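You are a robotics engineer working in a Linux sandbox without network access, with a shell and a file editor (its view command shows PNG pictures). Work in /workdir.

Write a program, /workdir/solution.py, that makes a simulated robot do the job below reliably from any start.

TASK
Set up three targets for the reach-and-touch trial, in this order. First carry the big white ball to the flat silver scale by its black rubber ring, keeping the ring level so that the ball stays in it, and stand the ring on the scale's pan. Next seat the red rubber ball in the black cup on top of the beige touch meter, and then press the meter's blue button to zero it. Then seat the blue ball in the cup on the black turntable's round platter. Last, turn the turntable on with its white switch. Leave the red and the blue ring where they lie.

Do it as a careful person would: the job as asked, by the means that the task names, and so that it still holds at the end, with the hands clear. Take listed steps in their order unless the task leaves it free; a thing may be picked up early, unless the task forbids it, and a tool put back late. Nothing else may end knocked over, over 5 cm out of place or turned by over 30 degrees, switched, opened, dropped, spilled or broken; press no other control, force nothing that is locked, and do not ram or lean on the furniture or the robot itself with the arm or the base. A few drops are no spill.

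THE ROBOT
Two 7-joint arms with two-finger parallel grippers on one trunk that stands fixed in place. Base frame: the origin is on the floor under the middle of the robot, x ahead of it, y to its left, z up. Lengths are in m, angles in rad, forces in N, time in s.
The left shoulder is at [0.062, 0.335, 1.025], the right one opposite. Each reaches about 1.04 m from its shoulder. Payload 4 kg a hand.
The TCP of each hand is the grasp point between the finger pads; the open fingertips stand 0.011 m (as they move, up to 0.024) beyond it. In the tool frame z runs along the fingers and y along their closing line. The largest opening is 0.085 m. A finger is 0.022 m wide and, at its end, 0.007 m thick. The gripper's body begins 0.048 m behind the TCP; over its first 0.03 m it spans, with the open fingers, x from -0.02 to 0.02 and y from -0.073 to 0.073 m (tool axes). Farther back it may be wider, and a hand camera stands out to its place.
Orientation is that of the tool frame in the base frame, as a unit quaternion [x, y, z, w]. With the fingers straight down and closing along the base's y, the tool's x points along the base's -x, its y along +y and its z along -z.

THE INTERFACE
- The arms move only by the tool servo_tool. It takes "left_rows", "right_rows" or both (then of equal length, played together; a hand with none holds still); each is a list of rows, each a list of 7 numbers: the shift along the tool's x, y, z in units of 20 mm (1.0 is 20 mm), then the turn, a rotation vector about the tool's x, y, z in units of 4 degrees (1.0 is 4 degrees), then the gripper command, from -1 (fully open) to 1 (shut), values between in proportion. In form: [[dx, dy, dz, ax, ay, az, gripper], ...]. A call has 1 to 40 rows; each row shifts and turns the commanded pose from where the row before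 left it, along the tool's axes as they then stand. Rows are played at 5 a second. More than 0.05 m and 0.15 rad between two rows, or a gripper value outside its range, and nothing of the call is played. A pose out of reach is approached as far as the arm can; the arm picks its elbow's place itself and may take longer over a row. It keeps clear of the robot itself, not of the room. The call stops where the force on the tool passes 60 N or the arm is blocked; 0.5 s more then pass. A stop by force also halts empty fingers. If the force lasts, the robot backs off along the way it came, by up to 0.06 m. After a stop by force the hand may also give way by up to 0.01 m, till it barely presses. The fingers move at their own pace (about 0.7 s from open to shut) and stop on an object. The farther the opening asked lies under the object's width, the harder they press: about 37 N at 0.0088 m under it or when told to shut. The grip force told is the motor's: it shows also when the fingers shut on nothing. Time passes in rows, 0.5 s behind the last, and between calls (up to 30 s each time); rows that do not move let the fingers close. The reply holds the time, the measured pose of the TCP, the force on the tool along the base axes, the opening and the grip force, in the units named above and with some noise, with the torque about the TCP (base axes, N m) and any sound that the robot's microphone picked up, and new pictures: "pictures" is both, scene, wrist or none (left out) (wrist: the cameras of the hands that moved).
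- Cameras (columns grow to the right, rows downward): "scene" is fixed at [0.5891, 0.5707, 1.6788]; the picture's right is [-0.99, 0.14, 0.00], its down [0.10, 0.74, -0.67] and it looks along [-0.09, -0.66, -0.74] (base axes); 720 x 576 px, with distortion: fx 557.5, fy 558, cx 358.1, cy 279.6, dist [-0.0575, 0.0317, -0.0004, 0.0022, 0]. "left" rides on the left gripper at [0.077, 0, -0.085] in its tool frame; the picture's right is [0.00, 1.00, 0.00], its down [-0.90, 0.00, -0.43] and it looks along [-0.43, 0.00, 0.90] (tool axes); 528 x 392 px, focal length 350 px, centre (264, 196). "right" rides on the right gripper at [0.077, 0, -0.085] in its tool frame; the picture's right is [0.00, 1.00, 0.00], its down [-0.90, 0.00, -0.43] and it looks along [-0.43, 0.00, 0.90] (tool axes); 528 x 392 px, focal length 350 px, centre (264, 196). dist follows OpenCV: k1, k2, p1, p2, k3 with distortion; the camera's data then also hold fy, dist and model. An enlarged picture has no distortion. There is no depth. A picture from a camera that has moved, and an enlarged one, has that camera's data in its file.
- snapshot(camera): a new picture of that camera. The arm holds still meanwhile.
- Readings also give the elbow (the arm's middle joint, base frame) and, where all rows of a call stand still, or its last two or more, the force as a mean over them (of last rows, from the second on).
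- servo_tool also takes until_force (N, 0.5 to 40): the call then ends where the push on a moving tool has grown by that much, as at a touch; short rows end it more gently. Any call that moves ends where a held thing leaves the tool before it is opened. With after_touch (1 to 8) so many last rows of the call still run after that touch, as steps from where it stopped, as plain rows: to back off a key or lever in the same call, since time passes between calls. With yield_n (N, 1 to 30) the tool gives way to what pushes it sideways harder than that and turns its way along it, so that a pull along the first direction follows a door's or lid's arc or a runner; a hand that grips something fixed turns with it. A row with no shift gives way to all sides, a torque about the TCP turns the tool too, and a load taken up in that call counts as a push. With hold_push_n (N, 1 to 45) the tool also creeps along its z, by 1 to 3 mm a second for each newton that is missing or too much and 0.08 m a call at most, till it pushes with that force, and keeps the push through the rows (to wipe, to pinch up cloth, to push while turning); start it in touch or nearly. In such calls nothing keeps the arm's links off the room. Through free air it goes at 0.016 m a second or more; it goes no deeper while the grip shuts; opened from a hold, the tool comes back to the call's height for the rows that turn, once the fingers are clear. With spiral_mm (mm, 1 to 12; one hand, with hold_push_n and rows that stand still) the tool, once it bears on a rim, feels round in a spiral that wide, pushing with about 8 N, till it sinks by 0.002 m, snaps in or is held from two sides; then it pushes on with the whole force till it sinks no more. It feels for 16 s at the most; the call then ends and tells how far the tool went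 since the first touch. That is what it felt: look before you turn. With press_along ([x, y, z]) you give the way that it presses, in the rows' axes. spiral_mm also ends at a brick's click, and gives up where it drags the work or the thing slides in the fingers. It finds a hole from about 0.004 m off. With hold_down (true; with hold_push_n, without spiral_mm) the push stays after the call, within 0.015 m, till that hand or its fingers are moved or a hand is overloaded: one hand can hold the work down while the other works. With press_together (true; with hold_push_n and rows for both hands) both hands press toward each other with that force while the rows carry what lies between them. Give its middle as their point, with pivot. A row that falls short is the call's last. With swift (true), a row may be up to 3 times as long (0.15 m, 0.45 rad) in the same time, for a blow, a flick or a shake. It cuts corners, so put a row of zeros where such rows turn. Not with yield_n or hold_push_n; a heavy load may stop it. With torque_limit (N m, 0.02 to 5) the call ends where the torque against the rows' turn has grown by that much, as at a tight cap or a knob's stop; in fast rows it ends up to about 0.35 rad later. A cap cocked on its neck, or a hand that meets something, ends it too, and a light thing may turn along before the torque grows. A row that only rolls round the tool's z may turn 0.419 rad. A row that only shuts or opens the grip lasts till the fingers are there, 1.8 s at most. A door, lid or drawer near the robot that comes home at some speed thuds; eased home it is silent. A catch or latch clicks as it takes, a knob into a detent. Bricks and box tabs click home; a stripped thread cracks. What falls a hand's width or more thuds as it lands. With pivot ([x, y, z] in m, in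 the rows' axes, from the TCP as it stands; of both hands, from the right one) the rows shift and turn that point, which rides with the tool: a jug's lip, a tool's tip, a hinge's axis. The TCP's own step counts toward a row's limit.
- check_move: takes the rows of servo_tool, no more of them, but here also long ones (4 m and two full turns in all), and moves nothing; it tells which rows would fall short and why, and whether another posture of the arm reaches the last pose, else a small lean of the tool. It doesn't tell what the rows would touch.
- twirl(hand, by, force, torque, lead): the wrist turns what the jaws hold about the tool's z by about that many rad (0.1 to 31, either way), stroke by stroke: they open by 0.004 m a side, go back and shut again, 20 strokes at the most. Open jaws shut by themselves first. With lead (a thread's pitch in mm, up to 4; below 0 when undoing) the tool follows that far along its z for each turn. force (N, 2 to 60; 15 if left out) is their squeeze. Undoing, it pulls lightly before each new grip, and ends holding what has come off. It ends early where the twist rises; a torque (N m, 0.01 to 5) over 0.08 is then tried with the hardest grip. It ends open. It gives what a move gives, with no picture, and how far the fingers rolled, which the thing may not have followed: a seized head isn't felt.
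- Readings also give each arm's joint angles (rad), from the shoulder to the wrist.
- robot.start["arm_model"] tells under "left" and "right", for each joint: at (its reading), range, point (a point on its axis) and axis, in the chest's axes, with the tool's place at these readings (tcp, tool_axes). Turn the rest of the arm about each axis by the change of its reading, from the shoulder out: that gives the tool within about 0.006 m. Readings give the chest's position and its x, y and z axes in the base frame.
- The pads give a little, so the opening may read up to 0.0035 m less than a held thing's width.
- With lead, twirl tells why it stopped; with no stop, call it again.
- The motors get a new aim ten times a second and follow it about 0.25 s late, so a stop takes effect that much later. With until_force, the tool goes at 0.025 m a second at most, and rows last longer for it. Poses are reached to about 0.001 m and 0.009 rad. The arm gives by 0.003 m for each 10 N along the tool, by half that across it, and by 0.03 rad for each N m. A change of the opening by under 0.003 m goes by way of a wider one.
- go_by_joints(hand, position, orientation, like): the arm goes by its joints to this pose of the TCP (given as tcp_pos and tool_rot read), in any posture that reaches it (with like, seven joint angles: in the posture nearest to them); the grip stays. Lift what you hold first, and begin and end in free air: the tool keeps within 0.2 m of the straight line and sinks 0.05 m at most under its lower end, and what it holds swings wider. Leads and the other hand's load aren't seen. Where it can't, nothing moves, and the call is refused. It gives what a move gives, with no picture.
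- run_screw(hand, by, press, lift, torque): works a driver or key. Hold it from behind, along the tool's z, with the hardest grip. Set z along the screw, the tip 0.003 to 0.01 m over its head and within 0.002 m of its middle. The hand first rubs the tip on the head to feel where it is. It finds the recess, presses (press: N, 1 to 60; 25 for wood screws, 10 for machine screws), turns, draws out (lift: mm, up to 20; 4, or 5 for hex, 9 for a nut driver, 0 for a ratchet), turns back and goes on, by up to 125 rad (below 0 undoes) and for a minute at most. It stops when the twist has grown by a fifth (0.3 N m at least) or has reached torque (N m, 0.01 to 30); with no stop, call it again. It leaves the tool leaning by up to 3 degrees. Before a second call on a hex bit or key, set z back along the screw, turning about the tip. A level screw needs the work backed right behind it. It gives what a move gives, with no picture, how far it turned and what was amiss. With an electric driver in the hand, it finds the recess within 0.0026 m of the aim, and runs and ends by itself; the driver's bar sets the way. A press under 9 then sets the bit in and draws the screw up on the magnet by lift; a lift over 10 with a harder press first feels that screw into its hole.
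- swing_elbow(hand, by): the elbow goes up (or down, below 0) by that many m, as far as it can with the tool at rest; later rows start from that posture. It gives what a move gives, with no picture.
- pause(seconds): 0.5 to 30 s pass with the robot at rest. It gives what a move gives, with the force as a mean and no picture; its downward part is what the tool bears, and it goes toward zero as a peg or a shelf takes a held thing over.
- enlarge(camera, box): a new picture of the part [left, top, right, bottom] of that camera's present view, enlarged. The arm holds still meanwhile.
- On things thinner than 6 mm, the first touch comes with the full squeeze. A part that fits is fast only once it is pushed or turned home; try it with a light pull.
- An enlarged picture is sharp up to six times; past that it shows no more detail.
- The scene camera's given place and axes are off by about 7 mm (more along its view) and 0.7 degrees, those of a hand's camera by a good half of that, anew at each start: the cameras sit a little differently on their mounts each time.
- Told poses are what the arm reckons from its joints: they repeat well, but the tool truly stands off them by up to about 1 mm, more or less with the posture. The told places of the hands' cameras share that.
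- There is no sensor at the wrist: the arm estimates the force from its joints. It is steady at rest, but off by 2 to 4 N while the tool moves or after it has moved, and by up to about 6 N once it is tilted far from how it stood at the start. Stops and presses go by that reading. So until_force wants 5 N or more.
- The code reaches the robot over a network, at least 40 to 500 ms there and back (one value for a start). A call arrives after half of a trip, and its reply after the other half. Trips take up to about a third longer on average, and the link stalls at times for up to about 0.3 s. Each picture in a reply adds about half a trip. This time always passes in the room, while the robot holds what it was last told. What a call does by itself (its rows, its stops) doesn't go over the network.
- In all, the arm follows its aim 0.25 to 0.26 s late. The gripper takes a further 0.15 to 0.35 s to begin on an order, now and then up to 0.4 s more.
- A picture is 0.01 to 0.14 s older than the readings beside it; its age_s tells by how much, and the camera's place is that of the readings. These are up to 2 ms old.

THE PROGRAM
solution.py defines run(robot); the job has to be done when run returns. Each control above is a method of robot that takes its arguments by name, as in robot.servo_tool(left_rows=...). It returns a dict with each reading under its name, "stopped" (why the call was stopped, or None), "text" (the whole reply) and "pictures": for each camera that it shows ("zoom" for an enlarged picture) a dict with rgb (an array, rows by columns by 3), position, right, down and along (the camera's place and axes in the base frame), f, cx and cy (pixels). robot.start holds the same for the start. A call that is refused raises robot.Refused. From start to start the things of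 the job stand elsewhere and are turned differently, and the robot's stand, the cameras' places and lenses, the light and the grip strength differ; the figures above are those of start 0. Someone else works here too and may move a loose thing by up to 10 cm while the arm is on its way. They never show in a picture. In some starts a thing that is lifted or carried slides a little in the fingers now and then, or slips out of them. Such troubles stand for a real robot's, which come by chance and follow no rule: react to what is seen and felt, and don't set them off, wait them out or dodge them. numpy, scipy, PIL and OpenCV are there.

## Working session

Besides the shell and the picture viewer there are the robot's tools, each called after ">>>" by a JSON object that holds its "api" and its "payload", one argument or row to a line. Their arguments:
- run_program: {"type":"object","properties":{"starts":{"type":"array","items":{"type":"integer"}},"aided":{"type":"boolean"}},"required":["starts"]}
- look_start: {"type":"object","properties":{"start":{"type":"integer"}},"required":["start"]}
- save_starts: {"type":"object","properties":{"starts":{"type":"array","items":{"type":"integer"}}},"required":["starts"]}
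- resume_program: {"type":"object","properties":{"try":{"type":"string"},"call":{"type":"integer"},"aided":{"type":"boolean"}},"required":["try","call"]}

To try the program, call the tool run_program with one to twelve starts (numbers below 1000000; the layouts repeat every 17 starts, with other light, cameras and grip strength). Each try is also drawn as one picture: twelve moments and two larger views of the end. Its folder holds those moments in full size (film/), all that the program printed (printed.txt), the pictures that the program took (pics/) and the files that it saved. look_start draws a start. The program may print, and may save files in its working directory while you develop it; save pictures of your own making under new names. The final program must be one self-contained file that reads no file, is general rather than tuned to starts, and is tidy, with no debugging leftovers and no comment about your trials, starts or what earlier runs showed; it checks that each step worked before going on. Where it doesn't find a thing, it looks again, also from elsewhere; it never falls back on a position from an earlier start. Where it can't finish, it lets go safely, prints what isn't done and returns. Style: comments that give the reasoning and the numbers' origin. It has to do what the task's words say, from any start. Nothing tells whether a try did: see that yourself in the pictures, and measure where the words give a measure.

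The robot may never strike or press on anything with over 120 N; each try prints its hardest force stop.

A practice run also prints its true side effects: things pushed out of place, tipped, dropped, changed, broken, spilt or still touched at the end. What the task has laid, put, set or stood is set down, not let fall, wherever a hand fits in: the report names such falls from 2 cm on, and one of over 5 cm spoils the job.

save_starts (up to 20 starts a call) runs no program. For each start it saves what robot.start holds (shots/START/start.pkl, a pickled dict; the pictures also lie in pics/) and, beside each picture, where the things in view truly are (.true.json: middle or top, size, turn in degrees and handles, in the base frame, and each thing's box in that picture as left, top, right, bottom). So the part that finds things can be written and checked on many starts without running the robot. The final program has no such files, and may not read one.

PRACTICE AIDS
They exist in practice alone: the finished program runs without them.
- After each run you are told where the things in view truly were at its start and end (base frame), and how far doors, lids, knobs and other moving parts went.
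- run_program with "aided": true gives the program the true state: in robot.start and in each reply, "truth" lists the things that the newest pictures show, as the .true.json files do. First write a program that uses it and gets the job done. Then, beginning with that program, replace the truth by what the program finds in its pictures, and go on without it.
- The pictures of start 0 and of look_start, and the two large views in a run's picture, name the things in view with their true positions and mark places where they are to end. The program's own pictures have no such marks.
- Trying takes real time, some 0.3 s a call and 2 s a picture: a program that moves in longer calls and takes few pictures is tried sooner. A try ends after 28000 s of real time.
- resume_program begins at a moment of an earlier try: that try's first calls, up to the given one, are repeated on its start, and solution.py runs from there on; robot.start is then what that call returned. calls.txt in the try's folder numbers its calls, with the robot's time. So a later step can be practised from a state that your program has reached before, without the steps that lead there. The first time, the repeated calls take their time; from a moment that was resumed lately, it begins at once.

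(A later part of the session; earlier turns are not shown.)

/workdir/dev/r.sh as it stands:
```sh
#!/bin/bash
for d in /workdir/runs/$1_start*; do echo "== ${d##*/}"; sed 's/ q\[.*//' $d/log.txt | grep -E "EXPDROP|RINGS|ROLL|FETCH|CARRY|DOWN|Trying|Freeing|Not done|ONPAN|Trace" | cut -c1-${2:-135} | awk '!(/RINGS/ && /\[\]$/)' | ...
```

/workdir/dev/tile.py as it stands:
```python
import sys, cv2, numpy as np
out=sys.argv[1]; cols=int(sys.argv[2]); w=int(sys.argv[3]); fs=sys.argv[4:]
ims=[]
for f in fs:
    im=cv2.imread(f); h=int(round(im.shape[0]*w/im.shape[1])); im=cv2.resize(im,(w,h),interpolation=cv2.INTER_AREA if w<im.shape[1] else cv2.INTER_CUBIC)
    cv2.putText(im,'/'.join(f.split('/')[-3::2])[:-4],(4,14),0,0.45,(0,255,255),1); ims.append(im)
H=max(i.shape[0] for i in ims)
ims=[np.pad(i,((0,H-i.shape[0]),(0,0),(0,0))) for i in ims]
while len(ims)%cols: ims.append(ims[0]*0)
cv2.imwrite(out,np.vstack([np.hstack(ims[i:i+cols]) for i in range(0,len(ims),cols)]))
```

>>> {"api": "run_program", "payload": {
  "starts": [166,167,168,169,170,171,172,173],
  "aided": true
}}

```text
start 166: the program ran to its end; ended at 489 s after 262 calls; force stops 0; side effects: ball ring was dropped, not set down; rubber ball ring was let fall 7 cm into its place; picture: runs/061_start166/film.png
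truly, at the start (base frame, m): rubber ball ring middle [0.71, -0.27, 0.857], turned -90.0 degrees; bench scale pan top [0.419, -0.02, 0.868], turned -90.0 degrees; red ball middle [0.52, -0.23, 0.88], turned -90.0 degrees; touch meter seat top [0.76, -0.02, 0.917], turned -90.0 degrees; zero button middle [0.629, -0.065, 0.909], slid to -0.0 (shut 0.0, open 0.004); blue ball middle [0.48, 0.23, 0.878], turned -90.0 degrees; turntable cup top [0.775, 0.195, 0.914], turned -90.0 degrees; turntable switch middle [0.622, 0.32, 0.905], turned to -25.0 degrees (shut -25.0, open 25.0); rubber ball ring middle [0.48, 0.23, 0.857], turned -90.0 degrees; bench scale tare button middle [0.315, -0.075, 0.869], slid to -0.0 (shut 0.0, open 0.002); rubber ball ring middle [0.52, -0.23, 0.857], turned -90.0 degrees; bench scale middle [0.401, -0.02, 0.859], turned -90.0 degrees; speed dial middle [0.628, 0.17, 0.91], turned to -50.0 degrees (shut -50.0, open 50.0); touch meter switch middle [0.633, 0.028, 0.91], turned to 25.0 degrees (shut -25.0, open 25.0); white ball middle [0.71, -0.27, 0.902], turned -90.0 degrees; touch probe middle [0.391, 0.489, 0.86], turned -90.0 degrees
truly, at the end (base frame, m): rubber ball ring middle [0.608, -0.187, 0.857], turned -98.0 degrees; bench scale pan top [0.419, -0.02, 0.868], turned -90.0 degrees; red ball middle [0.52, -0.23, 0.88], turned -90.0 degrees; touch meter seat top [0.76, -0.02, 0.917], turned -90.0 degrees; zero button middle [0.629, -0.065, 0.909], slid to -0.0 (shut 0.0, open 0.004); blue ball middle [0.48, 0.23, 0.878], turned -90.0 degrees; turntable cup top [0.775, 0.195, 0.914], turned -90.0 degrees; turntable switch middle [0.622, 0.32, 0.905], turned to -25.0 degrees (shut -25.0, open 25.0); white ball middle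 [0.608, -0.187, 0.902], turned -107.0 degrees; rubber ball ring middle [0.52, -0.23, 0.857], turned -90.0 degrees; rubber ball ring middle [0.48, 0.23, 0.857], turned -90.0 degrees; speed dial middle [0.628, 0.17, 0.91], turned to -50.0 degrees (shut -50.0, open 50.0); bench scale middle [0.401, -0.02, 0.859], turned -90.0 degrees; touch meter switch middle [0.633, 0.028, 0.91], turned to 25.0 degrees (shut -25.0, open 25.0); touch meter cup middle [0.76, -0.02, 0.92], slid to 0.0 (shut -0.001, open 0.006); bench scale tare button middle [0.315, -0.075, 0.869], slid to -0.0 (shut 0.0, open 0.002)
truly, parts that move: zero button slides from 0 (shut) to 4 (open) mm: -0 at the start, -0 to -0 on the way, -0 at the end; turntable switch turns from -25 (shut) to 25 (open) degrees: -25 at the start, -25 to -25 on the way, -25 at the end; bench scale tare button slides from 0 (shut) to 2 (open) mm: -0 at the start, -0 to -0 on the way, -0 at the end; speed dial turns from -50 (shut) to 50 (open) degrees: -50 at the start, -50 to -50 on the way, -50 at the end; touch meter switch turns from -25 (shut) to 25 (open) degrees: 25 at the start, 25 to 25 on the way, 25 at the end; turntable platter turns from 0 (shut) to 360 (open) degrees: 0 at the start, 0 to 0 on the way, 0 at the end; touch meter cup slides from -1 (shut) to 6 (open) mm: 0 at the start, 0 to 0 on the way, 0 at the end; reset button slides from 0 (shut) to 4 (open) mm: -0 at the start, -0 to -0 on the way, -0 at the end
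Trying to stand the white ball's ring on the scale: practice drop
Trying to stand the white ball's ring on the scale: the white ball isn't where it was
Trying to stand the white ball's ring on the scale: the white ball isn't where it was
Trying to stand the white ball's ring on the scale: the white ball isn't where it was
Trying to stand the white ball's ring on the scale: the white ball isn't where it was
Trying to stand the white ball's ring on the scale: the white ball isn't where it was
Trying to stand the white ball's ring on the scale: the white ball isn't where it was
Trying to stand the white ball's ring on the scale: the white ball isn't where it was
Not done: stand the white ball's ring on the scale; seat the red ball on the meter; zero the meter; seat the blue ball on the turntable; switch the turntable on

start 167: the program ran to its end; ended at 469 s after 182 calls; force stops 0; side effects: rubber ball ring was let fall 4 cm into its place; picture: runs/061_start167/film.png
truly, at the start (base frame, m): rubber ball ring middle [0.66, -0.27, 0.857], turned -90.0 degrees; bench scale pan top [0.438, -0.056, 0.868], turned -90.0 degrees; red ball middle [0.47, -0.23, 0.88], turned -90.0 degrees; touch meter seat top [0.71, -0.02, 0.917], turned -90.0 degrees; zero button middle [0.579, -0.065, 0.909], slid to -0.0 (shut 0.0, open 0.004); blue ball middle [0.43, 0.23, 0.878], turned -90.0 degrees; turntable cup top [0.725, 0.195, 0.914], turned -90.0 degrees; turntable switch middle [0.572, 0.32, 0.905], turned to -25.0 degrees (shut -25.0, open 25.0); speed dial middle [0.578, 0.17, 0.91], turned to -50.0 degrees (shut -50.0, open 50.0); rubber ball ring middle [0.43, 0.23, 0.857], turned -90.0 degrees; touch meter switch middle [0.583, 0.028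, 0.91], turned to 25.0 degrees (shut -25.0, open 25.0); bench scale tare button middle [0.334, -0.111, 0.869], slid to -0.0 (shut 0.0, open 0.002); bench scale middle [0.42, -0.056, 0.859], turned -90.0 degrees; rubber ball ring middle [0.47, -0.23, 0.857], turned -90.0 degrees; turntable platter middle [0.725, 0.232, 0.906], turned to 0.0 degrees (shut 0.0, open 360.0); touch probe middle [0.41, 0.453, 0.86], turned -90.0 degrees
truly, at the end (base frame, m): rubber ball ring middle [0.487, -0.108, 0.875], turned -91.0 degrees; bench scale pan top [0.438, -0.056, 0.868], turned -90.0 degrees; red ball middle [0.47, -0.23, 0.88], turned -90.0 degrees; touch meter seat top [0.71, -0.02, 0.917], turned -90.0 degrees; zero button middle [0.579, -0.065, 0.909], slid to -0.0 (shut 0.0, open 0.004); blue ball middle [0.429, 0.231, 0.878], turned -90.0 degrees; turntable cup top [0.725, 0.195, 0.914], turned -90.0 degrees; turntable switch middle [0.572, 0.32, 0.905], turned to -25.0 degrees (shut -25.0, open 25.0); bench scale middle [0.42, -0.056, 0.859], turned -90.0 degrees; touch meter switch middle [0.583, 0.028, 0.91], turned to 25.0 degrees (shut -25.0, open 25.0); bench scale tare button middle [0.334, -0.111, 0.869], slid to -0.0 (shut 0.0, open 0.002); rubber ball ring middle [0.47, -0.23, 0.857], turned -90.0 degrees; touch meter cup middle [0.71, -0.02, 0.92], slid to 0.0 (shut -0.001, open 0.006); touch probe middle [0.41, 0.453, 0.86], turned -90.0 degrees; speed dial middle [0.578, 0.17, 0.91], turned to -50.0 degrees (shut -50.0, open 50.0); white ball middle [0.5, 0.207, 0.9], turned -46.0 degrees
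truly, parts that move: zero button slides from 0 (shut) to 4 (open) mm: -0 at the start, -0 to -0 on the way, -0 at the end; turntable switch turns from -25 (shut) to 25 (open) degrees: -25 at the start, -25 to -25 on the way, -25 at the end; speed dial turns from -50 (shut) to 50 (open) degrees: -50 at the start, -50 to -50 on the way, -50 at the end; touch meter switch turns from -25 (shut) to 25 (open) degrees: 25 at the start, 25 to 25 on the way, 25 at the end; bench scale tare button slides from 0 (shut) to 2 (open) mm: -0 at the start, -0 to -0 on the way, -0 at the end; turntable platter turns from 0 (shut) to 360 (open) degrees: 0 at the start, 0 to 0 on the way, 0 at the end; touch meter cup slides from -1 (shut) to 6 (open) mm: 0 at the start, 0 to 0 on the way, 0 at the end
Trying to stand the white ball's ring on the scale: practice drop
Trying to stand the white ball's ring on the scale: the fingers get no hold on the empty ring
Freeing the right hand: the right hand was stopped: stopped in row 2 (right hand): the held thing left the tool; the commanded pose is now the measured one
Trying to stand the white ball's ring on the scale: the fingers get no hold on the empty ring
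Freeing the right hand: the right hand was stopped: stopped in row 2 (right hand): the held thing left the tool; the commanded pose is now the measured one
Trying to stand the white ball's ring on the scale: the fingers get no hold on the empty ring
Trying to stand the white ball's ring on the scale: the fingers get no hold on the empty ring
Trying to stand the white ball's ring on the scale: the fingers get no hold on the empty ring
Trying to stand the white ball's ring on the scale: the fingers get no hold on the empty ring
Freeing the right hand: the right hand was stopped: stopped in row 2 (right hand): the held thing left the tool; the commanded pose is now the measured one
Trying to stand the white ball's ring on the scale: the fingers get no hold on the empty ring
Not done: stand the white ball's ring on the scale; seat the red ball on the meter; zero the meter; seat the blue ball on the turntable; switch the turntable on

start 168: the program ran to its end; ended at 442 s after 185 calls; force stops 0; side effects: none; picture: runs/061_start168/film.png
truly, at the start (base frame, m): rubber ball ring middle [0.66, -0.32, 0.857], turned -90.0 degrees; bench scale pan top [0.438, -0.116, 0.868], turned -90.0 degrees; red ball middle [0.47, -0.28, 0.88], turned -90.0 degrees; touch meter seat top [0.71, -0.07, 0.917], turned -90.0 degrees; zero button middle [0.579, -0.115, 0.909], slid to -0.0 (shut 0.0, open 0.004); blue ball middle [0.43, 0.18, 0.878], turned -90.0 degrees; turntable cup top [0.725, 0.145, 0.914], turned -90.0 degrees; turntable switch middle [0.572, 0.27, 0.905], turned to -25.0 degrees (shut -25.0, open 25.0); bench scale tare button middle [0.334, -0.171, 0.869], slid to -0.0 (shut 0.0, open 0.002); bench scale middle [0.42, -0.116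, 0.859], turned -90.0 degrees; rubber ball ring middle [0.47, -0.28, 0.857], turned -90.0 degrees; touch meter switch middle [0.583, -0.022, 0.91], turned to 25.0 degrees (shut -25.0, open 25.0); rubber ball ring middle [0.43, 0.18, 0.857], turned -90.0 degrees; white ball middle [0.66, -0.32, 0.902], turned -90.0 degrees; speed dial middle [0.578, 0.12, 0.91], turned to -50.0 degrees (shut -50.0, open 50.0); touch meter cup middle [0.71, -0.07, 0.92], slid to 0.0 (shut -0.001, open 0.006)
truly, at the end (base frame, m): rubber ball ring middle [0.442, -0.122, 0.875], turned -106.0 degrees; bench scale pan top [0.438, -0.116, 0.868], turned -90.0 degrees; red ball middle [0.47, -0.28, 0.88], turned -90.0 degrees; touch meter seat top [0.71, -0.07, 0.917], turned -90.0 degrees; zero button middle [0.579, -0.115, 0.909], slid to -0.0 (shut 0.0, open 0.004); blue ball middle [0.43, 0.181, 0.878], turned -90.0 degrees; turntable cup top [0.725, 0.145, 0.914], turned -90.0 degrees; turntable switch middle [0.572, 0.27, 0.905], turned to -25.0 degrees (shut -25.0, open 25.0); bench scale middle [0.42, -0.116, 0.859], turned -90.0 degrees; touch meter switch middle [0.583, -0.022, 0.91], turned to 25.0 degrees (shut -25.0, open 25.0); bench scale tare button middle [0.334, -0.171, 0.869], slid to -0.0 (shut 0.0, open 0.002); reset button middle [0.68, 0.385, 0.899], slid to -0.0 (shut 0.0, open 0.004); rubber ball ring middle [0.47, -0.28, 0.857], turned -90.0 degrees; touch probe middle [0.41, 0.393, 0.86], turned -90.0 degrees; touch meter cup middle [0.71, -0.07, 0.92], slid to 0.0 (shut -0.001, open 0.006); speed dial middle [0.578, 0.12, 0.91], turned to -50.0 degrees (shut -50.0, open 50.0)
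truly, parts that move: zero button slides from 0 (shut) to 4 (open) mm: -0 at the start, -0 to -0 on the way, -0 at the end; turntable switch turns from -25 (shut) to 25 (open) degrees: -25 at the start, -25 to -25 on the way, -25 at the end; bench scale tare button slides from 0 (shut) to 2 (open) mm: -0 at the start, -0 to -0 on the way, -0 at the end; touch meter switch turns from -25 (shut) to 25 (open) degrees: 25 at the start, 25 to 25 on the way, 25 at the end; speed dial turns from -50 (shut) to 50 (open) degrees: -50 at the start, -50 to -50 on the way, -50 at the end; touch meter cup slides from -1 (shut) to 6 (open) mm: 0 at the start, 0 to 0 on the way, 0 at the end; turntable platter turns from 0 (shut) to 360 (open) degrees: 0 at the start, 0 to 0 on the way, 0 at the end; reset button slides from 0 (shut) to 4 (open) mm: -0 at the start, -0 to -0 on the way, -0 at the end
Trying to stand the white ball's ring on the scale: practice drop
Trying to stand the white ball's ring on the scale: the fingers get no hold on the empty ring
Trying to stand the white ball's ring on the scale: the fingers get no hold on the empty ring
Trying to stand the white ball's ring on the scale: the fingers get no hold on the empty ring
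Trying to stand the white ball's ring on the scale: the fingers get no hold on the empty ring
Trying to stand the white ball's ring on the scale: the fingers get no hold on the empty ring
Trying to stand the white ball's ring on the scale: the fingers get no hold on the empty ring
Trying to stand the white ball's ring on the scale: the fingers get no hold on the empty ring
Not done: stand the white ball's ring on the scale; seat the red ball on the meter; zero the meter; seat the blue ball on the turntable; switch the turntable on

start 169: the program ran to its end; ended at 414 s after 192 calls; force stops 0; side effects: rubber ball ring was let fall 4 cm into its place; picture: runs/061_start169/film.png
truly, at the start (base frame, m): rubber ball ring middle [0.71, -0.27, 0.857], turned -90.0 degrees; bench scale pan top [0.488, -0.083, 0.868], turned -90.0 degrees; red ball middle [0.52, -0.23, 0.88], turned -90.0 degrees; touch meter seat top [0.76, -0.02, 0.917], turned -90.0 degrees; zero button middle [0.629, -0.065, 0.909], slid to -0.0 (shut 0.0, open 0.004); blue ball middle [0.48, 0.23, 0.878], turned -90.0 degrees; turntable cup top [0.775, 0.195, 0.914], turned -90.0 degrees; turntable switch middle [0.622, 0.32, 0.905], turned to -25.0 degrees (shut -25.0, open 25.0); bench scale tare button middle [0.384, -0.138, 0.869], slid to -0.0 (shut 0.0, open 0.002); bench scale middle [0.47, -0.083, 0.859], turned -90.0 degrees; rubber ball ring middle [0.52, -0.23, 0.857], turned -90.0 degrees; rubber ball ring middle [0.48, 0.23, 0.857], turned -90.0 degrees; speed dial middle [0.628, 0.17, 0.91], turned to -50.0 degrees (shut -50.0, open 50.0); touch meter switch middle [0.633, 0.028, 0.91], turned to 25.0 degrees (shut -25.0, open 25.0); white ball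 middle [0.71, -0.27, 0.902], turned -90.0 degrees; touch probe middle [0.46, 0.426, 0.86], turned -90.0 degrees
truly, at the end (base frame, m): rubber ball ring middle [0.536, -0.121, 0.875], turned -97.0 degrees; bench scale pan top [0.488, -0.083, 0.868], turned -90.0 degrees; red ball middle [0.52, -0.23, 0.88], turned -90.0 degrees; touch meter seat top [0.76, -0.02, 0.917], turned -90.0 degrees; zero button middle [0.629, -0.065, 0.909], slid to -0.0 (shut 0.0, open 0.004); blue ball middle [0.48, 0.23, 0.878], turned -90.0 degrees; turntable cup top [0.775, 0.195, 0.914], turned -90.0 degrees; turntable switch middle [0.622, 0.32, 0.905], turned to -25.0 degrees (shut -25.0, open 25.0); bench scale middle [0.47, -0.083, 0.859], turned -90.0 degrees; touch meter switch middle [0.633, 0.028, 0.91], turned to 25.0 degrees (shut -25.0, open 25.0); bench scale tare button middle [0.384, -0.138, 0.869], slid to -0.0 (shut 0.0, open 0.002); rubber ball ring middle [0.52, -0.23, 0.857], turned -90.0 degrees; touch probe middle [0.46, 0.426, 0.86], turned -90.0 degrees; reset button middle [0.73, 0.435, 0.899], slid to -0.0 (shut 0.0, open 0.004); touch meter cup middle [0.76, -0.02, 0.92], slid to 0.0 (shut -0.001, open 0.006); speed dial middle [0.628, 0.17, 0.91], turned to -50.0 degrees (shut -50.0, open 50.0)
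truly, parts that move: zero button slides from 0 (shut) to 4 (open) mm: -0 at the start, -0 to -0 on the way, -0 at the end; turntable switch turns from -25 (shut) to 25 (open) degrees: -25 at the start, -25 to -25 on the way, -25 at the end; bench scale tare button slides from 0 (shut) to 2 (open) mm: -0 at the start, -0 to -0 on the way, -0 at the end; speed dial turns from -50 (shut) to 50 (open) degrees: -50 at the start, -50 to -50 on the way, -50 at the end; touch meter switch turns from -25 (shut) to 25 (open) degrees: 25 at the start, 25 to 25 on the way, 25 at the end; turntable platter turns from 0 (shut) to 360 (open) degrees: 0 at the start, 0 to 0 on the way, 0 at the end; touch meter cup slides from -1 (shut) to 6 (open) mm: 0 at the start, 0 to 0 on the way, 0 at the end; reset button slides from 0 (shut) to 4 (open) mm: -0 at the start, -0 to -0 on the way, -0 at the end
Trying to stand the white ball's ring on the scale: practice drop
Trying to stand the white ball's ring on the scale: the fingers get no hold on the empty ring
Trying to stand the white ball's ring on the scale: the fingers get no hold on the empty ring
Trying to stand the white ball's ring on the scale: the fingers get no hold on the empty ring
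Trying to stand the white ball's ring on the scale: the fingers get no hold on the empty ring
Trying to stand the white ball's ring on the scale: the fingers get no hold on the empty ring
Trying to stand the white ball's ring on the scale: the fingers get no hold on the empty ring
Trying to stand the white ball's ring on the scale: the fingers get no hold on the empty ring
Not done: stand the white ball's ring on the scale; seat the red ball on the meter; zero the meter; seat the blue ball on the turntable; switch the turntable on

start 170: the program ran to its end; ended at 418 s after 190 calls; force stops 0; side effects: none; picture: runs/061_start170/film.png
truly, at the start (base frame, m): rubber ball ring middle [0.76, -0.32, 0.857], turned -90.0 degrees; bench scale pan top [0.538, -0.103, 0.868], turned -90.0 degrees; red ball middle [0.57, -0.28, 0.88], turned -90.0 degrees; touch meter seat top [0.81, -0.07, 0.917], turned -90.0 degrees; zero button middle [0.679, -0.115, 0.909], slid to -0.0 (shut 0.0, open 0.004); blue ball middle [0.53, 0.18, 0.878], turned -90.0 degrees; turntable cup top [0.825, 0.145, 0.914], turned -90.0 degrees; turntable switch middle [0.672, 0.27, 0.905], turned to -25.0 degrees (shut -25.0, open 25.0); rubber ball ring middle [0.53, 0.18, 0.857], turned -90.0 degrees; speed dial middle [0.678, 0.12, 0.91], turned to -50.0 degrees (shut -50.0, open 50.0); touch meter switch middle [0.683, -0.022, 0.91], turned to 25.0 degrees (shut -25.0, open 25.0); bench scale middle [0.52, -0.103, 0.859], turned -90.0 degrees; touch probe middle [0.51, 0.406, 0.86], turned -90.0 degrees; bench scale tare button middle [0.434, -0.158, 0.869], slid to -0.0 (shut 0.0, open 0.002)
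truly, at the end (base frame, m): rubber ball ring middle [0.56, -0.138, 0.875], turned -90.0 degrees; bench scale pan top [0.538, -0.103, 0.868], turned -90.0 degrees; red ball middle [0.57, -0.28, 0.88], turned -90.0 degrees; touch meter seat top [0.81, -0.07, 0.917], turned -90.0 degrees; zero button middle [0.679, -0.115, 0.909], slid to -0.0 (shut 0.0, open 0.004); blue ball middle [0.53, 0.181, 0.878], turned -90.0 degrees; turntable cup top [0.825, 0.145, 0.914], turned -90.0 degrees; turntable switch middle [0.672, 0.27, 0.905], turned to -25.0 degrees (shut -25.0, open 25.0); bench scale middle [0.52, -0.103, 0.859], turned -90.0 degrees; touch meter switch middle [0.683, -0.022, 0.91], turned to 25.0 degrees (shut -25.0, open 25.0); bench scale tare button middle [0.434, -0.158, 0.869], slid to -0.0 (shut 0.0, open 0.002); rubber ball ring middle [0.57, -0.28, 0.857], turned -90.0 degrees; touch probe middle [0.51, 0.406, 0.86], turned -90.0 degrees; touch meter cup middle [0.81, -0.07, 0.92], slid to 0.0 (shut -0.001, open 0.006); speed dial middle [0.678, 0.12, 0.91], turned to -50.0 degrees (shut -50.0, open 50.0); white ball middle [0.6, 0.156, 0.9], turned -19.0 degrees
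truly, parts that move: zero button slides from 0 (shut) to 4 (open) mm: -0 at the start, -0 to -0 on the way, -0 at the end; turntable switch turns from -25 (shut) to 25 (open) degrees: -25 at the start, -25 to -25 on the way, -25 at the end; speed dial turns from -50 (shut) to 50 (open) degrees: -50 at the start, -50 to -50 on the way, -50 at the end; touch meter switch turns from -25 (shut) to 25 (open) degrees: 25 at the start, 25 to 25 on the way, 25 at the end; bench scale tare button slides from 0 (shut) to 2 (open) mm: -0 at the start, -0 to -0 on the way, -0 at the end; turntable platter turns from 0 (shut) to 360 (open) degrees: 0 at the start, 0 to 0 on the way, 0 at the end; touch meter cup slides from -1 (shut) to 6 (open) mm: 0 at the start, 0 to 0 on the way, 0 at the end; reset button slides from 0 (shut) to 4 (open) mm: -0 at the start, -0 to -0 on the way, -0 at the end
Trying to stand the white ball's ring on the scale: practice drop
Trying to stand the white ball's ring on the scale: the fingers get no hold on the empty ring
Trying to stand the white ball's ring on the scale: the fingers get no hold on the empty ring
Trying to stand the white ball's ring on the scale: the fingers get no hold on the empty ring
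Trying to stand the white ball's ring on the scale: the fingers get no hold on the empty ring
Trying to stand the white ball's ring on the scale: the fingers get no hold on the empty ring
Trying to stand the white ball's ring on the scale: the fingers get no hold on the empty ring
Trying to stand the white ball's ring on the scale: the fingers get no hold on the empty ring
Not done: stand the white ball's ring on the scale; seat the red ball on the meter; zero the meter; seat the blue ball on the turntable; switch the turntable on

start 171: the program ran to its end; ended at 487 s after 217 calls; force stops 0; side effects: ball ring tipped; white ball on the floor; ball ring was dropped, not set down; rubber ball ring was let fall 6 cm into its place; picture: runs/061_start171/film.png
truly, at the start (base frame, m): rubber ball ring middle [0.71, -0.27, 0.857], turned -90.0 degrees; bench scale pan top [0.488, 0.068, 0.868], turned -90.0 degrees; red ball middle [0.52, -0.23, 0.88], turned -90.0 degrees; touch meter seat top [0.76, -0.02, 0.917], turned -90.0 degrees; zero button middle [0.629, -0.065, 0.909], slid to -0.0 (shut 0.0, open 0.004); blue ball middle [0.48, 0.23, 0.878], turned -90.0 degrees; turntable cup top [0.775, 0.195, 0.914], turned -90.0 degrees; turntable switch middle [0.622, 0.32, 0.905], turned to -25.0 degrees (shut -25.0, open 25.0); rubber ball ring middle [0.48, 0.23, 0.857], turned -90.0 degrees; bench scale middle [0.47, 0.068, 0.859], turned -90.0 degrees; speed dial middle [0.628, 0.17, 0.91], turned to -50.0 degrees (shut -50.0, open 50.0); bench scale tare button middle [0.384, 0.013, 0.869], slid to -0.0 (shut 0.0, open 0.002); touch meter switch middle [0.633, 0.028, 0.91], turned to 25.0 degrees (shut -25.0, open 25.0);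 turntable platter middle [0.775, 0.232, 0.906], turned to 0.0 degrees (shut 0.0, open 360.0)
truly, at the end (base frame, m): rubber ball ring middle [0.51, -0.145, 0.857], turned 93.0 degrees; bench scale pan top [0.488, 0.068, 0.868], turned -90.0 degrees; red ball middle [0.52, -0.23, 0.88], turned -90.0 degrees; touch meter seat top [0.76, -0.02, 0.917], turned -90.0 degrees; zero button middle [0.629, -0.065, 0.909], slid to -0.0 (shut 0.0, open 0.004); blue ball middle [0.48, 0.23, 0.878], turned -90.0 degrees; turntable cup top [0.775, 0.195, 0.914], turned -90.0 degrees; turntable switch middle [0.622, 0.32, 0.905], turned to -25.0 degrees (shut -25.0, open 25.0); turntable platter middle [0.775, 0.232, 0.906], turned to 0.0 degrees (shut 0.0, open 360.0); speed dial middle [0.628, 0.17, 0.91], turned to -50.0 degrees (shut -50.0, open 50.0); touch meter cup middle [0.76, -0.02, 0.92], slid to 0.0 (shut -0.001, open 0.006); touch meter switch middle [0.633, 0.028, 0.91], turned to 25.0 degrees (shut -25.0, open 25.0); lens cap middle [0.92, 0.055, 0.902], turned -88.0 degrees; lens cap middle [0.95, 0.12, 0.895], turned -98.0 degrees; reset button middle [0.73, 0.435, 0.899], slid to -0.0 (shut 0.0, open 0.004); camera lens middle [0.92, 0.055, 0.877], turned -88.0 degrees
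truly, parts that move: zero button slides from 0 (shut) to 4 (open) mm: -0 at the start, -0 to -0 on the way, -0 at the end; turntable switch turns from -25 (shut) to 25 (open) degrees: -25 at the start, -25 to -25 on the way, -25 at the end; speed dial turns from -50 (shut) to 50 (open) degrees: -50 at the start, -50 to -50 on the way, -50 at the end; bench scale tare button slides from 0 (shut) to 2 (open) mm: -0 at the start, -0 to -0 on the way, -0 at the end; touch meter switch turns from -25 (shut) to 25 (open) degrees: 25 at the start, 25 to 25 on the way, 25 at the end; turntable platter turns from 0 (shut) to 360 (open) degrees: 0 at the start, 0 to 0 on the way, 0 at the end; touch meter cup slides from -1 (shut) to 6 (open) mm: 0 at the start, 0 to 0 on the way, 0 at the end; reset button slides from 0 (shut) to 4 (open) mm: -0 at the start, -0 to -0 on the way, -0 at the end
Trying to stand the white ball's ring on the scale: practice drop
Trying to stand the white ball's ring on the scale: not found anywhere: white
Trying to stand the white ball's ring on the scale: not found anywhere: white
Trying to stand the white ball's ring on the scale: not found anywhere: white
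Trying to stand the white ball's ring on the scale: not found anywhere: white
Trying to stand the white ball's ring on the scale: not found anywhere: white
Trying to stand the white ball's ring on the scale: not found anywhere: white
Trying to stand the white ball's ring on the scale: not found anywhere: white
Not done: stand the white ball's ring on the scale; seat the red ball on the meter; zero the meter; seat the blue ball on the turntable; switch the turntable on

start 172: the program ran to its end; ended at 225 s after 120 calls; force stops 0; side effects: ball ring was dropped, not set down; rubber ball ring was let fall 6 cm into its place; picture: runs/061_start172/film.png
truly, at the start (base frame, m): rubber ball ring middle [0.66, -0.37, 0.857], turned -90.0 degrees; bench scale pan top [0.438, -0.075, 0.868], turned -90.0 degrees; red ball middle [0.47, -0.33, 0.88], turned -90.0 degrees; touch meter seat top [0.71, -0.12, 0.917], turned -90.0 degrees; zero button middle [0.579, -0.165, 0.909], slid to -0.0 (shut 0.0, open 0.004); blue ball middle [0.43, 0.13, 0.878], turned -90.0 degrees; turntable cup top [0.725, 0.095, 0.914], turned -90.0 degrees; turntable switch middle [0.572, 0.22, 0.905], turned to -25.0 degrees (shut -25.0, open 25.0); speed dial middle [0.578, 0.07, 0.91], turned to -50.0 degrees (shut -50.0, open 50.0); rubber ball ring middle [0.43, 0.13, 0.857], turned -90.0 degrees; touch meter switch middle [0.583, -0.072, 0.91], turned to 25.0 degrees (shut -25.0, open 25.0); bench scale middle [0.42, -0.075, 0.859], turned -90.0 degrees; turntable platter middle [0.725, 0.132, 0.906], turned to 0.0 degrees (shut 0.0, open 360.0); roll timer switch middle [0.673, 0.405, 0.9], turned to -25.0 degrees (shut -25.0, open 25.0); touch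 probe middle [0.41, 0.434, 0.86], turned -90.0 degrees; touch meter cup middle [0.71, -0.12, 0.92], slid to 0.0 (shut -0.001, open 0.006)
truly, at the end (base frame, m): rubber ball ring middle [0.502, -0.173, 0.87], turned -89.0 degrees; bench scale pan top [0.438, -0.075, 0.868], turned -90.0 degrees; red ball middle [0.47, -0.33, 0.88], turned -90.0 degrees; touch meter seat top [0.71, -0.12, 0.917], turned -90.0 degrees; zero button middle [0.579, -0.165, 0.909], slid to -0.0 (shut 0.0, open 0.004); blue ball middle [0.428, 0.132, 0.878], turned -90.0 degrees; turntable cup top [0.725, 0.095, 0.914], turned -90.0 degrees; turntable switch middle [0.572, 0.22, 0.905], turned to -25.0 degrees (shut -25.0, open 25.0); rubber ball ring middle [0.47, -0.33, 0.857], turned -90.0 degrees; touch meter switch middle [0.583, -0.072, 0.91], turned to 25.0 degrees (shut -25.0, open 25.0); bench scale tare button middle [0.334, -0.13, 0.869], slid to -0.0 (shut 0.0, open 0.002); bench scale middle [0.42, -0.075, 0.859], turned -90.0 degrees; touch meter cup middle [0.71, -0.12, 0.92], slid to 0.0 (shut -0.001, open 0.006); touch probe middle [0.41, 0.434, 0.86], turned -90.0 degrees; speed dial middle [0.578, 0.07, 0.91], turned to -50.0 degrees (shut -50.0, open 50.0); white ball middle [0.5, 0.113, 0.9], turned -92.0 degrees
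truly, parts that move: zero button slides from 0 (shut) to 4 (open) mm: -0 at the start, -0 to -0 on the way, -0 at the end; turntable switch turns from -25 (shut) to 25 (open) degrees: -25 at the start, -25 to -25 on the way, -25 at the end; speed dial turns from -50 (shut) to 50 (open) degrees: -50 at the start, -50 to -50 on the way, -50 at the end; touch meter switch turns from -25 (shut) to 25 (open) degrees: 25 at the start, 25 to 25 on the way, 25 at the end; turntable platter turns from 0 (shut) to 360 (open) degrees: 0 at the start, 0 to 0 on the way, 0 at the end; roll timer switch turns from -25 (shut) to 25 (open) degrees: -25 at the start, -25 to -25 on the way, -25 at the end; touch meter cup slides from -1 (shut) to 6 (open) mm: 0 at the start, 0 to 0 on the way, 0 at the end; reset button slides from 0 (shut) to 4 (open) mm: -0 at the start, -0 to -0 on the way, -0 at the end
Trying to stand the white ball's ring on the scale: practice drop
Trying to stand the white ball's ring on the scale: there is no room for the right hand
Trying to stand the white ball's ring on the scale: there is no room for the right hand
Trying to stand the white ball's ring on the scale: there is no room for the right hand
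Trying to stand the white ball's ring on the scale: there is no room for the right hand
Trying to stand the white ball's ring on the scale: there is no room for the right hand
Trying to stand the white ball's ring on the scale: there is no room for the right hand
Trying to stand the white ball's ring on the scale: there is no room for the right hand
Not done: stand the white ball's ring on the scale; seat the red ball on the meter; zero the meter; seat the blue ball on the turntable; switch the turntable on

start 173: the program ran to its end; ended at 427 s after 185 calls; force stops 0; side effects: none; picture: runs/061_start173/film.png
truly, at the start (base frame, m): rubber ball ring middle [0.66, -0.27, 0.857], turned -90.0 degrees; bench scale pan top [0.438, 0.014, 0.868], turned -90.0 degrees; red ball middle [0.47, -0.23, 0.88], turned -90.0 degrees; touch meter seat top [0.71, -0.02, 0.917], turned -90.0 degrees; zero button middle [0.579, -0.065, 0.909], slid to -0.0 (shut 0.0, open 0.004); blue ball middle [0.43, 0.23, 0.878], turned -90.0 degrees; turntable cup top [0.725, 0.195, 0.914], turned -90.0 degrees; turntable switch middle [0.572, 0.32, 0.905], turned to -25.0 degrees (shut -25.0, open 25.0); bench scale tare button middle [0.334, -0.041, 0.869], slid to -0.0 (shut 0.0, open 0.002); rubber ball ring middle [0.43, 0.23, 0.857], turned -90.0 degrees; speed dial middle [0.578, 0.17, 0.91], turned to -50.0 degrees (shut -50.0, open 50.0); rubber ball ring middle [0.47, -0.23, 0.857], turned -90.0 degrees; bench scale middle [0.42, 0.014, 0.859], turned -90.0 degrees; touch meter switch middle [0.583, 0.028, 0.91], turned to 25.0 degrees (shut -25.0, open 25.0)
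truly, at the end (base frame, m): rubber ball ring middle [0.381, -0.008, 0.875], turned -96.0 degrees; bench scale pan top [0.438, 0.014, 0.868], turned -90.0 degrees; red ball middle [0.47, -0.23, 0.88], turned -90.0 degrees; touch meter seat top [0.71, -0.02, 0.917], turned -90.0 degrees; zero button middle [0.579, -0.065, 0.909], slid to -0.0 (shut 0.0, open 0.004); blue ball middle [0.43, 0.231, 0.878], turned -90.0 degrees; turntable cup top [0.725, 0.195, 0.914], turned -90.0 degrees; turntable switch middle [0.572, 0.32, 0.905], turned to -25.0 degrees (shut -25.0, open 25.0); bench scale tare button middle [0.334, -0.041, 0.869], slid to -0.0 (shut 0.0, open 0.002); bench scale middle [0.42, 0.014, 0.859], turned -90.0 degrees; white ball middle [0.44, 0.157, 0.9], turned 98.0 degrees; touch meter switch middle [0.583, 0.028, 0.91], turned to 25.0 degrees (shut -25.0, open 25.0); reset button middle [0.68, 0.435, 0.899], slid to -0.0 (shut 0.0, open 0.004); speed dial middle [0.578, 0.17, 0.91], turned to -50.0 degrees (shut -50.0, open 50.0); rubber ball ring middle [0.43, 0.23, 0.857], turned -90.0 degrees; rubber ball ring middle [0.47, -0.23, 0.857], turned -90.0 degrees
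truly, parts that move: zero button slides from 0 (shut) to 4 (open) mm: -0 at the start, -0 to -0 on the way, -0 at the end; turntable switch turns from -25 (shut) to 25 (open) degrees: -25 at the start, -25 to -25 on the way, -25 at the end; bench scale tare button slides from 0 (shut) to 2 (open) mm: -0 at the start, -0 to -0 on the way, -0 at the end; speed dial turns from -50 (shut) to 50 (open) degrees: -50 at the start, -50 to -50 on the way, -50 at the end; touch meter switch turns from -25 (shut) to 25 (open) degrees: 25 at the start, 25 to 25 on the way, 25 at the end; turntable platter turns from 0 (shut) to 360 (open) degrees: 0 at the start, 0 to 0 on the way, 0 at the end; touch meter cup slides from -1 (shut) to 6 (open) mm: 0 at the start, 0 to 0 on the way, 0 at the end; reset button slides from 0 (shut) to 4 (open) mm: -0 at the start, -0 to -0 on the way, -0 at the end
Trying to stand the white ball's ring on the scale: practice drop
Trying to stand the white ball's ring on the scale: the fingers get no hold on the empty ring
Trying to stand the white ball's ring on the scale: the fingers get no hold on the empty ring
Trying to stand the white ball's ring on the scale: the fingers get no hold on the empty ring
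Trying to stand the white ball's ring on the scale: the fingers get no hold on the empty ring
Trying to stand the white ball's ring on the scale: the fingers get no hold on the empty ring
Trying to stand the white ball's ring on the scale: the fingers get no hold on the empty ring
Trying to stand the white ball's ring on the scale: the fingers get no hold on the empty ring
Not done: stand the white ball's ring on the scale; seat the red ball on the meter; zero the meter; seat the blue ball on the turntable; switch the turntable on
```

```bash
cd /workdir; dev/r.sh 061 135 9; sed 's/ q\[.*//' runs/061_start168/log.txt | cut -c1-170 | sed -n '/^EXPDROP/,/FETCH/p' | tail -14;  sed 's/ q\[.*//' runs/061_start166/log.txt | cut -c1-150 | grep -B14 "isn't where" | head -30
```

```text
== 061_start166
CARRY z 0.9397070107468124
EXPDROP white 0.37 [ 0.6024 -0.1962  0.9395] 87
Trying to stand the white ball's ring on the scale: practice drop
RINGS [ 0.5913 -0.1405  0.914 ] [array([ 0.609 , -0.1844,  0.857 ])]
ROLL [ 0.5913 -0.1405  0.914 ] [ 0.6015 -0.1659  0.914 ] [ 0.609  -0.1844  0.85  ] 45
Trying to stand the white ball's ring on the scale: the white ball isn't where it was
Trying to stand the white ball's ring on the scale: the white ball isn't where it was
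Trying to stand the white ball's ring on the scale: the white ball isn't where it was
Trying to stand the white ball's ring on the scale: the white ball isn't where it was
== 061_start167
CARRY z 0.9347070107468124
EXPDROP white 0.8 [ 0.4796 -0.1167  0.9341] 82
Trying to stand the white ball's ring on the scale: practice drop
RINGS [0.5003 0.2061 0.9   ] [array([ 0.4811, -0.1028,  0.875 ])]
FETCH 0.0647 9.3
Trying to stand the white ball's ring on the scale: the fingers get no hold on the empty ring
Freeing the right hand: the right hand was stopped: stopped in row 2 (right hand): the held thing left the tool; the commanded pose is 
RINGS [0.5004 0.2061 0.9   ] [array([ 0.4823, -0.1045,  0.875 ])]
FETCH 0.0635 10.6
== 061_start168
CARRY z 0.9347070107468124
EXPDROP white 1.0 [ 0.4356 -0.137   0.9343] 75
Trying to stand the white ball's ring on the scale: practice drop
RINGS [0.4995 0.1556 0.9   ] [array([ 0.4404, -0.1208,  0.875 ])]
FETCH 0.066 7.2
Trying to stand the white ball's ring on the scale: the fingers get no hold on the empty ring
DOWN True [ 0.0001 -0.0001  0.0002]
RINGS [0.4994 0.1555 0.9   ] [array([ 0.4397, -0.1206,  0.875 ])]
FETCH 0.066 7.4
== 061_start169
CARRY z 0.9347070107468124
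EXPDROP white 0.82 [ 0.5207 -0.1326  0.936 ] 73
Trying to stand the white ball's ring on the scale: practice drop
RINGS [0.5497 0.2067 0.9   ] [array([ 0.5275, -0.1166,  0.875 ])]
FETCH 0.0648 11.3
Trying to stand the white ball's ring on the scale: the fingers get no hold on the empty ring
DOWN True [0.0008 0.0008 0.0002]
RINGS [0.5498 0.2065 0.9   ] [array([ 0.5286, -0.1145,  0.875 ])]
FETCH 0.0644 10.7
== 061_start170
CARRY z 0.9347070107468124
EXPDROP white 0.91 [ 0.5514 -0.1439  0.9354] 71
Trying to stand the white ball's ring on the scale: practice drop
RINGS [0.6    0.1558 0.9   ] [array([ 0.5545, -0.1318,  0.875 ])]
FETCH 0.0648 10.5
Trying to stand the white ball's ring on the scale: the fingers get no hold on the empty ring
DOWN True [ 0.     -0.0005  0.0003]
RINGS [0.6    0.1558 0.9   ] [array([ 0.5546, -0.132 ,  0.875 ])]
FETCH 0.0655 10.1
== 061_start171
CARRY z 0.9497070107468124
EXPDROP white 0.65 [ 0.5627 -0.0697  0.9502] 82
Trying to stand the white ball's ring on the scale: practice drop
Trying to stand the white ball's ring on the scale: not found anywhere: white
Trying to stand the white ball's ring on the scale: not found anywhere: white
Trying to stand the white ball's ring on the scale: not found anywhere: white
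Trying to stand the white ball's ring on the scale: not found anywhere: white
Trying to stand the white ball's ring on the scale: not found anywhere: white
Trying to stand the white ball's ring on the scale: not found anywhere: white
== 061_start172
CARRY z 0.9497070107468124
EXPDROP white 0.72 [ 0.4999 -0.1778  0.9499] 89
Trying to stand the white ball's ring on the scale: practice drop
RINGS [0.5006 0.1146 0.9   ] [array([ 0.4888, -0.1661,  0.857 ])]
Trying to stand the white ball's ring on the scale: there is no room for the right hand
RINGS [0.501  0.1147 0.9   ] [array([ 0.4912, -0.1658,  0.857 ])]
Trying to stand the white ball's ring on the scale: there is no room for the right hand
RINGS [0.501  0.1146 0.9   ] [array([ 0.4885, -0.1627,  0.857 ])]
Trying to stand the white ball's ring on the scale: there is no room for the right hand
== 061_start173
CARRY z 0.9497070107468124
EXPDROP white 0.96 [ 0.4464 -0.0199  0.948 ] 90
Trying to stand the white ball's ring on the scale: practice drop
RINGS [0.4386 0.1555 0.9   ] [array([ 0.4484, -0.0099,  0.875 ])]
FETCH 0.0651 8.5
Trying to stand the white ball's ring on the scale: the fingers get no hold on the empty ring
DOWN True [0.0001 0.0003 0.0004]
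RINGS [0.4385 0.1558 0.9   ] [array([ 0.4478, -0.0098,  0.875 ])]
FETCH 0.0651 7.8
  58 snapshot right
  59 snapshot right
  60 servo r t154.6 p[0.4771, 0.1282, 1.0889] w0.0853 g0.0 F[1.3, -0.2, 0.0]
  61 go_by r t157.5 p[0.3968, -0.1899, 1.09] w0.0853 g0.1 F[0.9, -0.5, 0.0]
  62 servo r t158.5 p[0.3967, -0.1887, 1.0782] w0.0853 g0.1 F[1.0, -1.1, 0.3]
  63 snapshot right
RINGS [0.4995 0.1556 0.9   ] [array([ 0.4404, -0.1208,  0.875 ])]
ROOM 0 [ 0.4432 -0.1257  0.8875] -60.72294982328449 1
  64 servo r t162.1 p[0.3966, -0.1889, 1.0902] w0.0853 g0.1 F[1.1, 0.3, 0.4]
  65 go_by r t169.5 p[0.4356, -0.1126, 1.0901] w0.0853 g0.0 F[-0.1, 0.8, 0.5]
  66 servo r t171.5 p[0.436, -0.1122, 0.9293] w0.0853 g0.1 F[-0.3, 0.2, 0.4]
  67 servo r t174.1 p[0.4426, -0.1264, 0.8878] w0.0853 g0.0 F[0.5, -0.1, 0.5]
  68 servo r t175.4 p[0.4424, -0.1251, 0.8899] w0.066 g7.2 F[-0.7, 0.1, 3.0]
FETCH 0.066 7.2
  83 go_by r t166.7 p[0.5769, -0.1938, 1.0898] w0.0852 g0.0 F[-0.7, -0.3, 1.3]
  84 servo r t167.5 p[0.5766, -0.1939, 1.0705] w0.0852 g0.1 F[-0.9, -0.5, 1.1]
  85 snapshot right
  86 servo r t170.1 p[0.5821, -0.166, 1.0129] w0.0852 g0.0 F[-0.7, 0.1, 0.5]
  87 snapshot right
CAL [ 0.6087 -0.1852  0.902 ] [ 0.0022 -0.0012  0.0002  0.0013  0.0014  0.    ] 0.4
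  88 go_by l t174.6 p[0.3899, 0.1591, 1.1563] w0.0852 g0.1 F[-1.1, 0.2, 0.4]
  89 snapshot left
SCALE 0.83 [ 0.4018 -0.0199  0.868 ] -2
ROOM 0.009722222222222222 [ 0.4198 -0.0404  0.8847] 90.0 1
ROOM 0.06944444444444445 [ 0.6171 -0.2032  0.8667] 115.0 0.38999168274751717
  90 servo r t180.8 p[0.581, -0.1656, 1.0895] w0.0852 g0.0 F[-2.1, -0.1, 0.1]
  91 go_by r t190.3 p[0.5607, -0.2634, 1.0903] w0.0852 g0.0 F[0.7, 0.3, -1.1]
  92 snapshot right
Trying to stand the white ball's ring on the scale: the white ball isn't where it was
--
  113 snapshot right
  114 servo r t219.2 p[0.5825, -0.1662, 1.0134] w0.0852 g0.0 F[0.2, -0.2, 2.0]
  115 snapshot right
CAL [ 0.6089 -0.1848  0.902 ] [ 0.002  -0.0012  0.0003  0.0012  0.0013 -0.    ] 0.3
  116 go_by l t225.4 p[0.3142, 0.13, 1.1566] w0.0852 g0.1 F[-0.9, 0.7, 1.6]
  117 snapshot left
SCALE 0.83 [ 0.4018 -0.0199  0.868 ] 0
ROOM 0.009722222222222222 [ 0.4198 -0.0397  0.8847] 90.0 1
ROOM 0.06944444444444445 [ 0.6173 -0.2028  0.8667] 115.0 0.40082423034271863
  118 servo r t231.4 p[0.5828, -0.1666, 1.0892] w0.0852 g0.1 F[-1.6, -0.4, 1.4]
REFUSED
  120 servo r t234.4 p[0.5727, -0.2154, 1.1402] w0.0852 g0.1 F[1.5, -0.5, 1.0]
  121 go_by r t238.9 p[0.5609, -0.2622, 1.0902] w0.0852 g0.1 F[1.6, 0.2, -0.2]
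  122 snapshot right
```

```bash
cd /workdir; cd runs; f1=$(ls 061_start166/pics/*right.png | tail -1); f2=$(ls 061_start168/pics/*right.png | tail -1); f3=$(ls 061_start172/pics/*right.png | tail -1); f4=$(ls 061_start170/pics/*right.png | tail -2|head -1); f5=$(ls 061_start173/pics/*right.png | tail -2|head -1); f6=$(ls 061_start167/pics/*right.png | tail -2|head -1); python ../dev/tile.py /tmp/a.png 3 528 $f1 $f2 $f3 $f4 $f5 $f6
```

```text
(no output)
```

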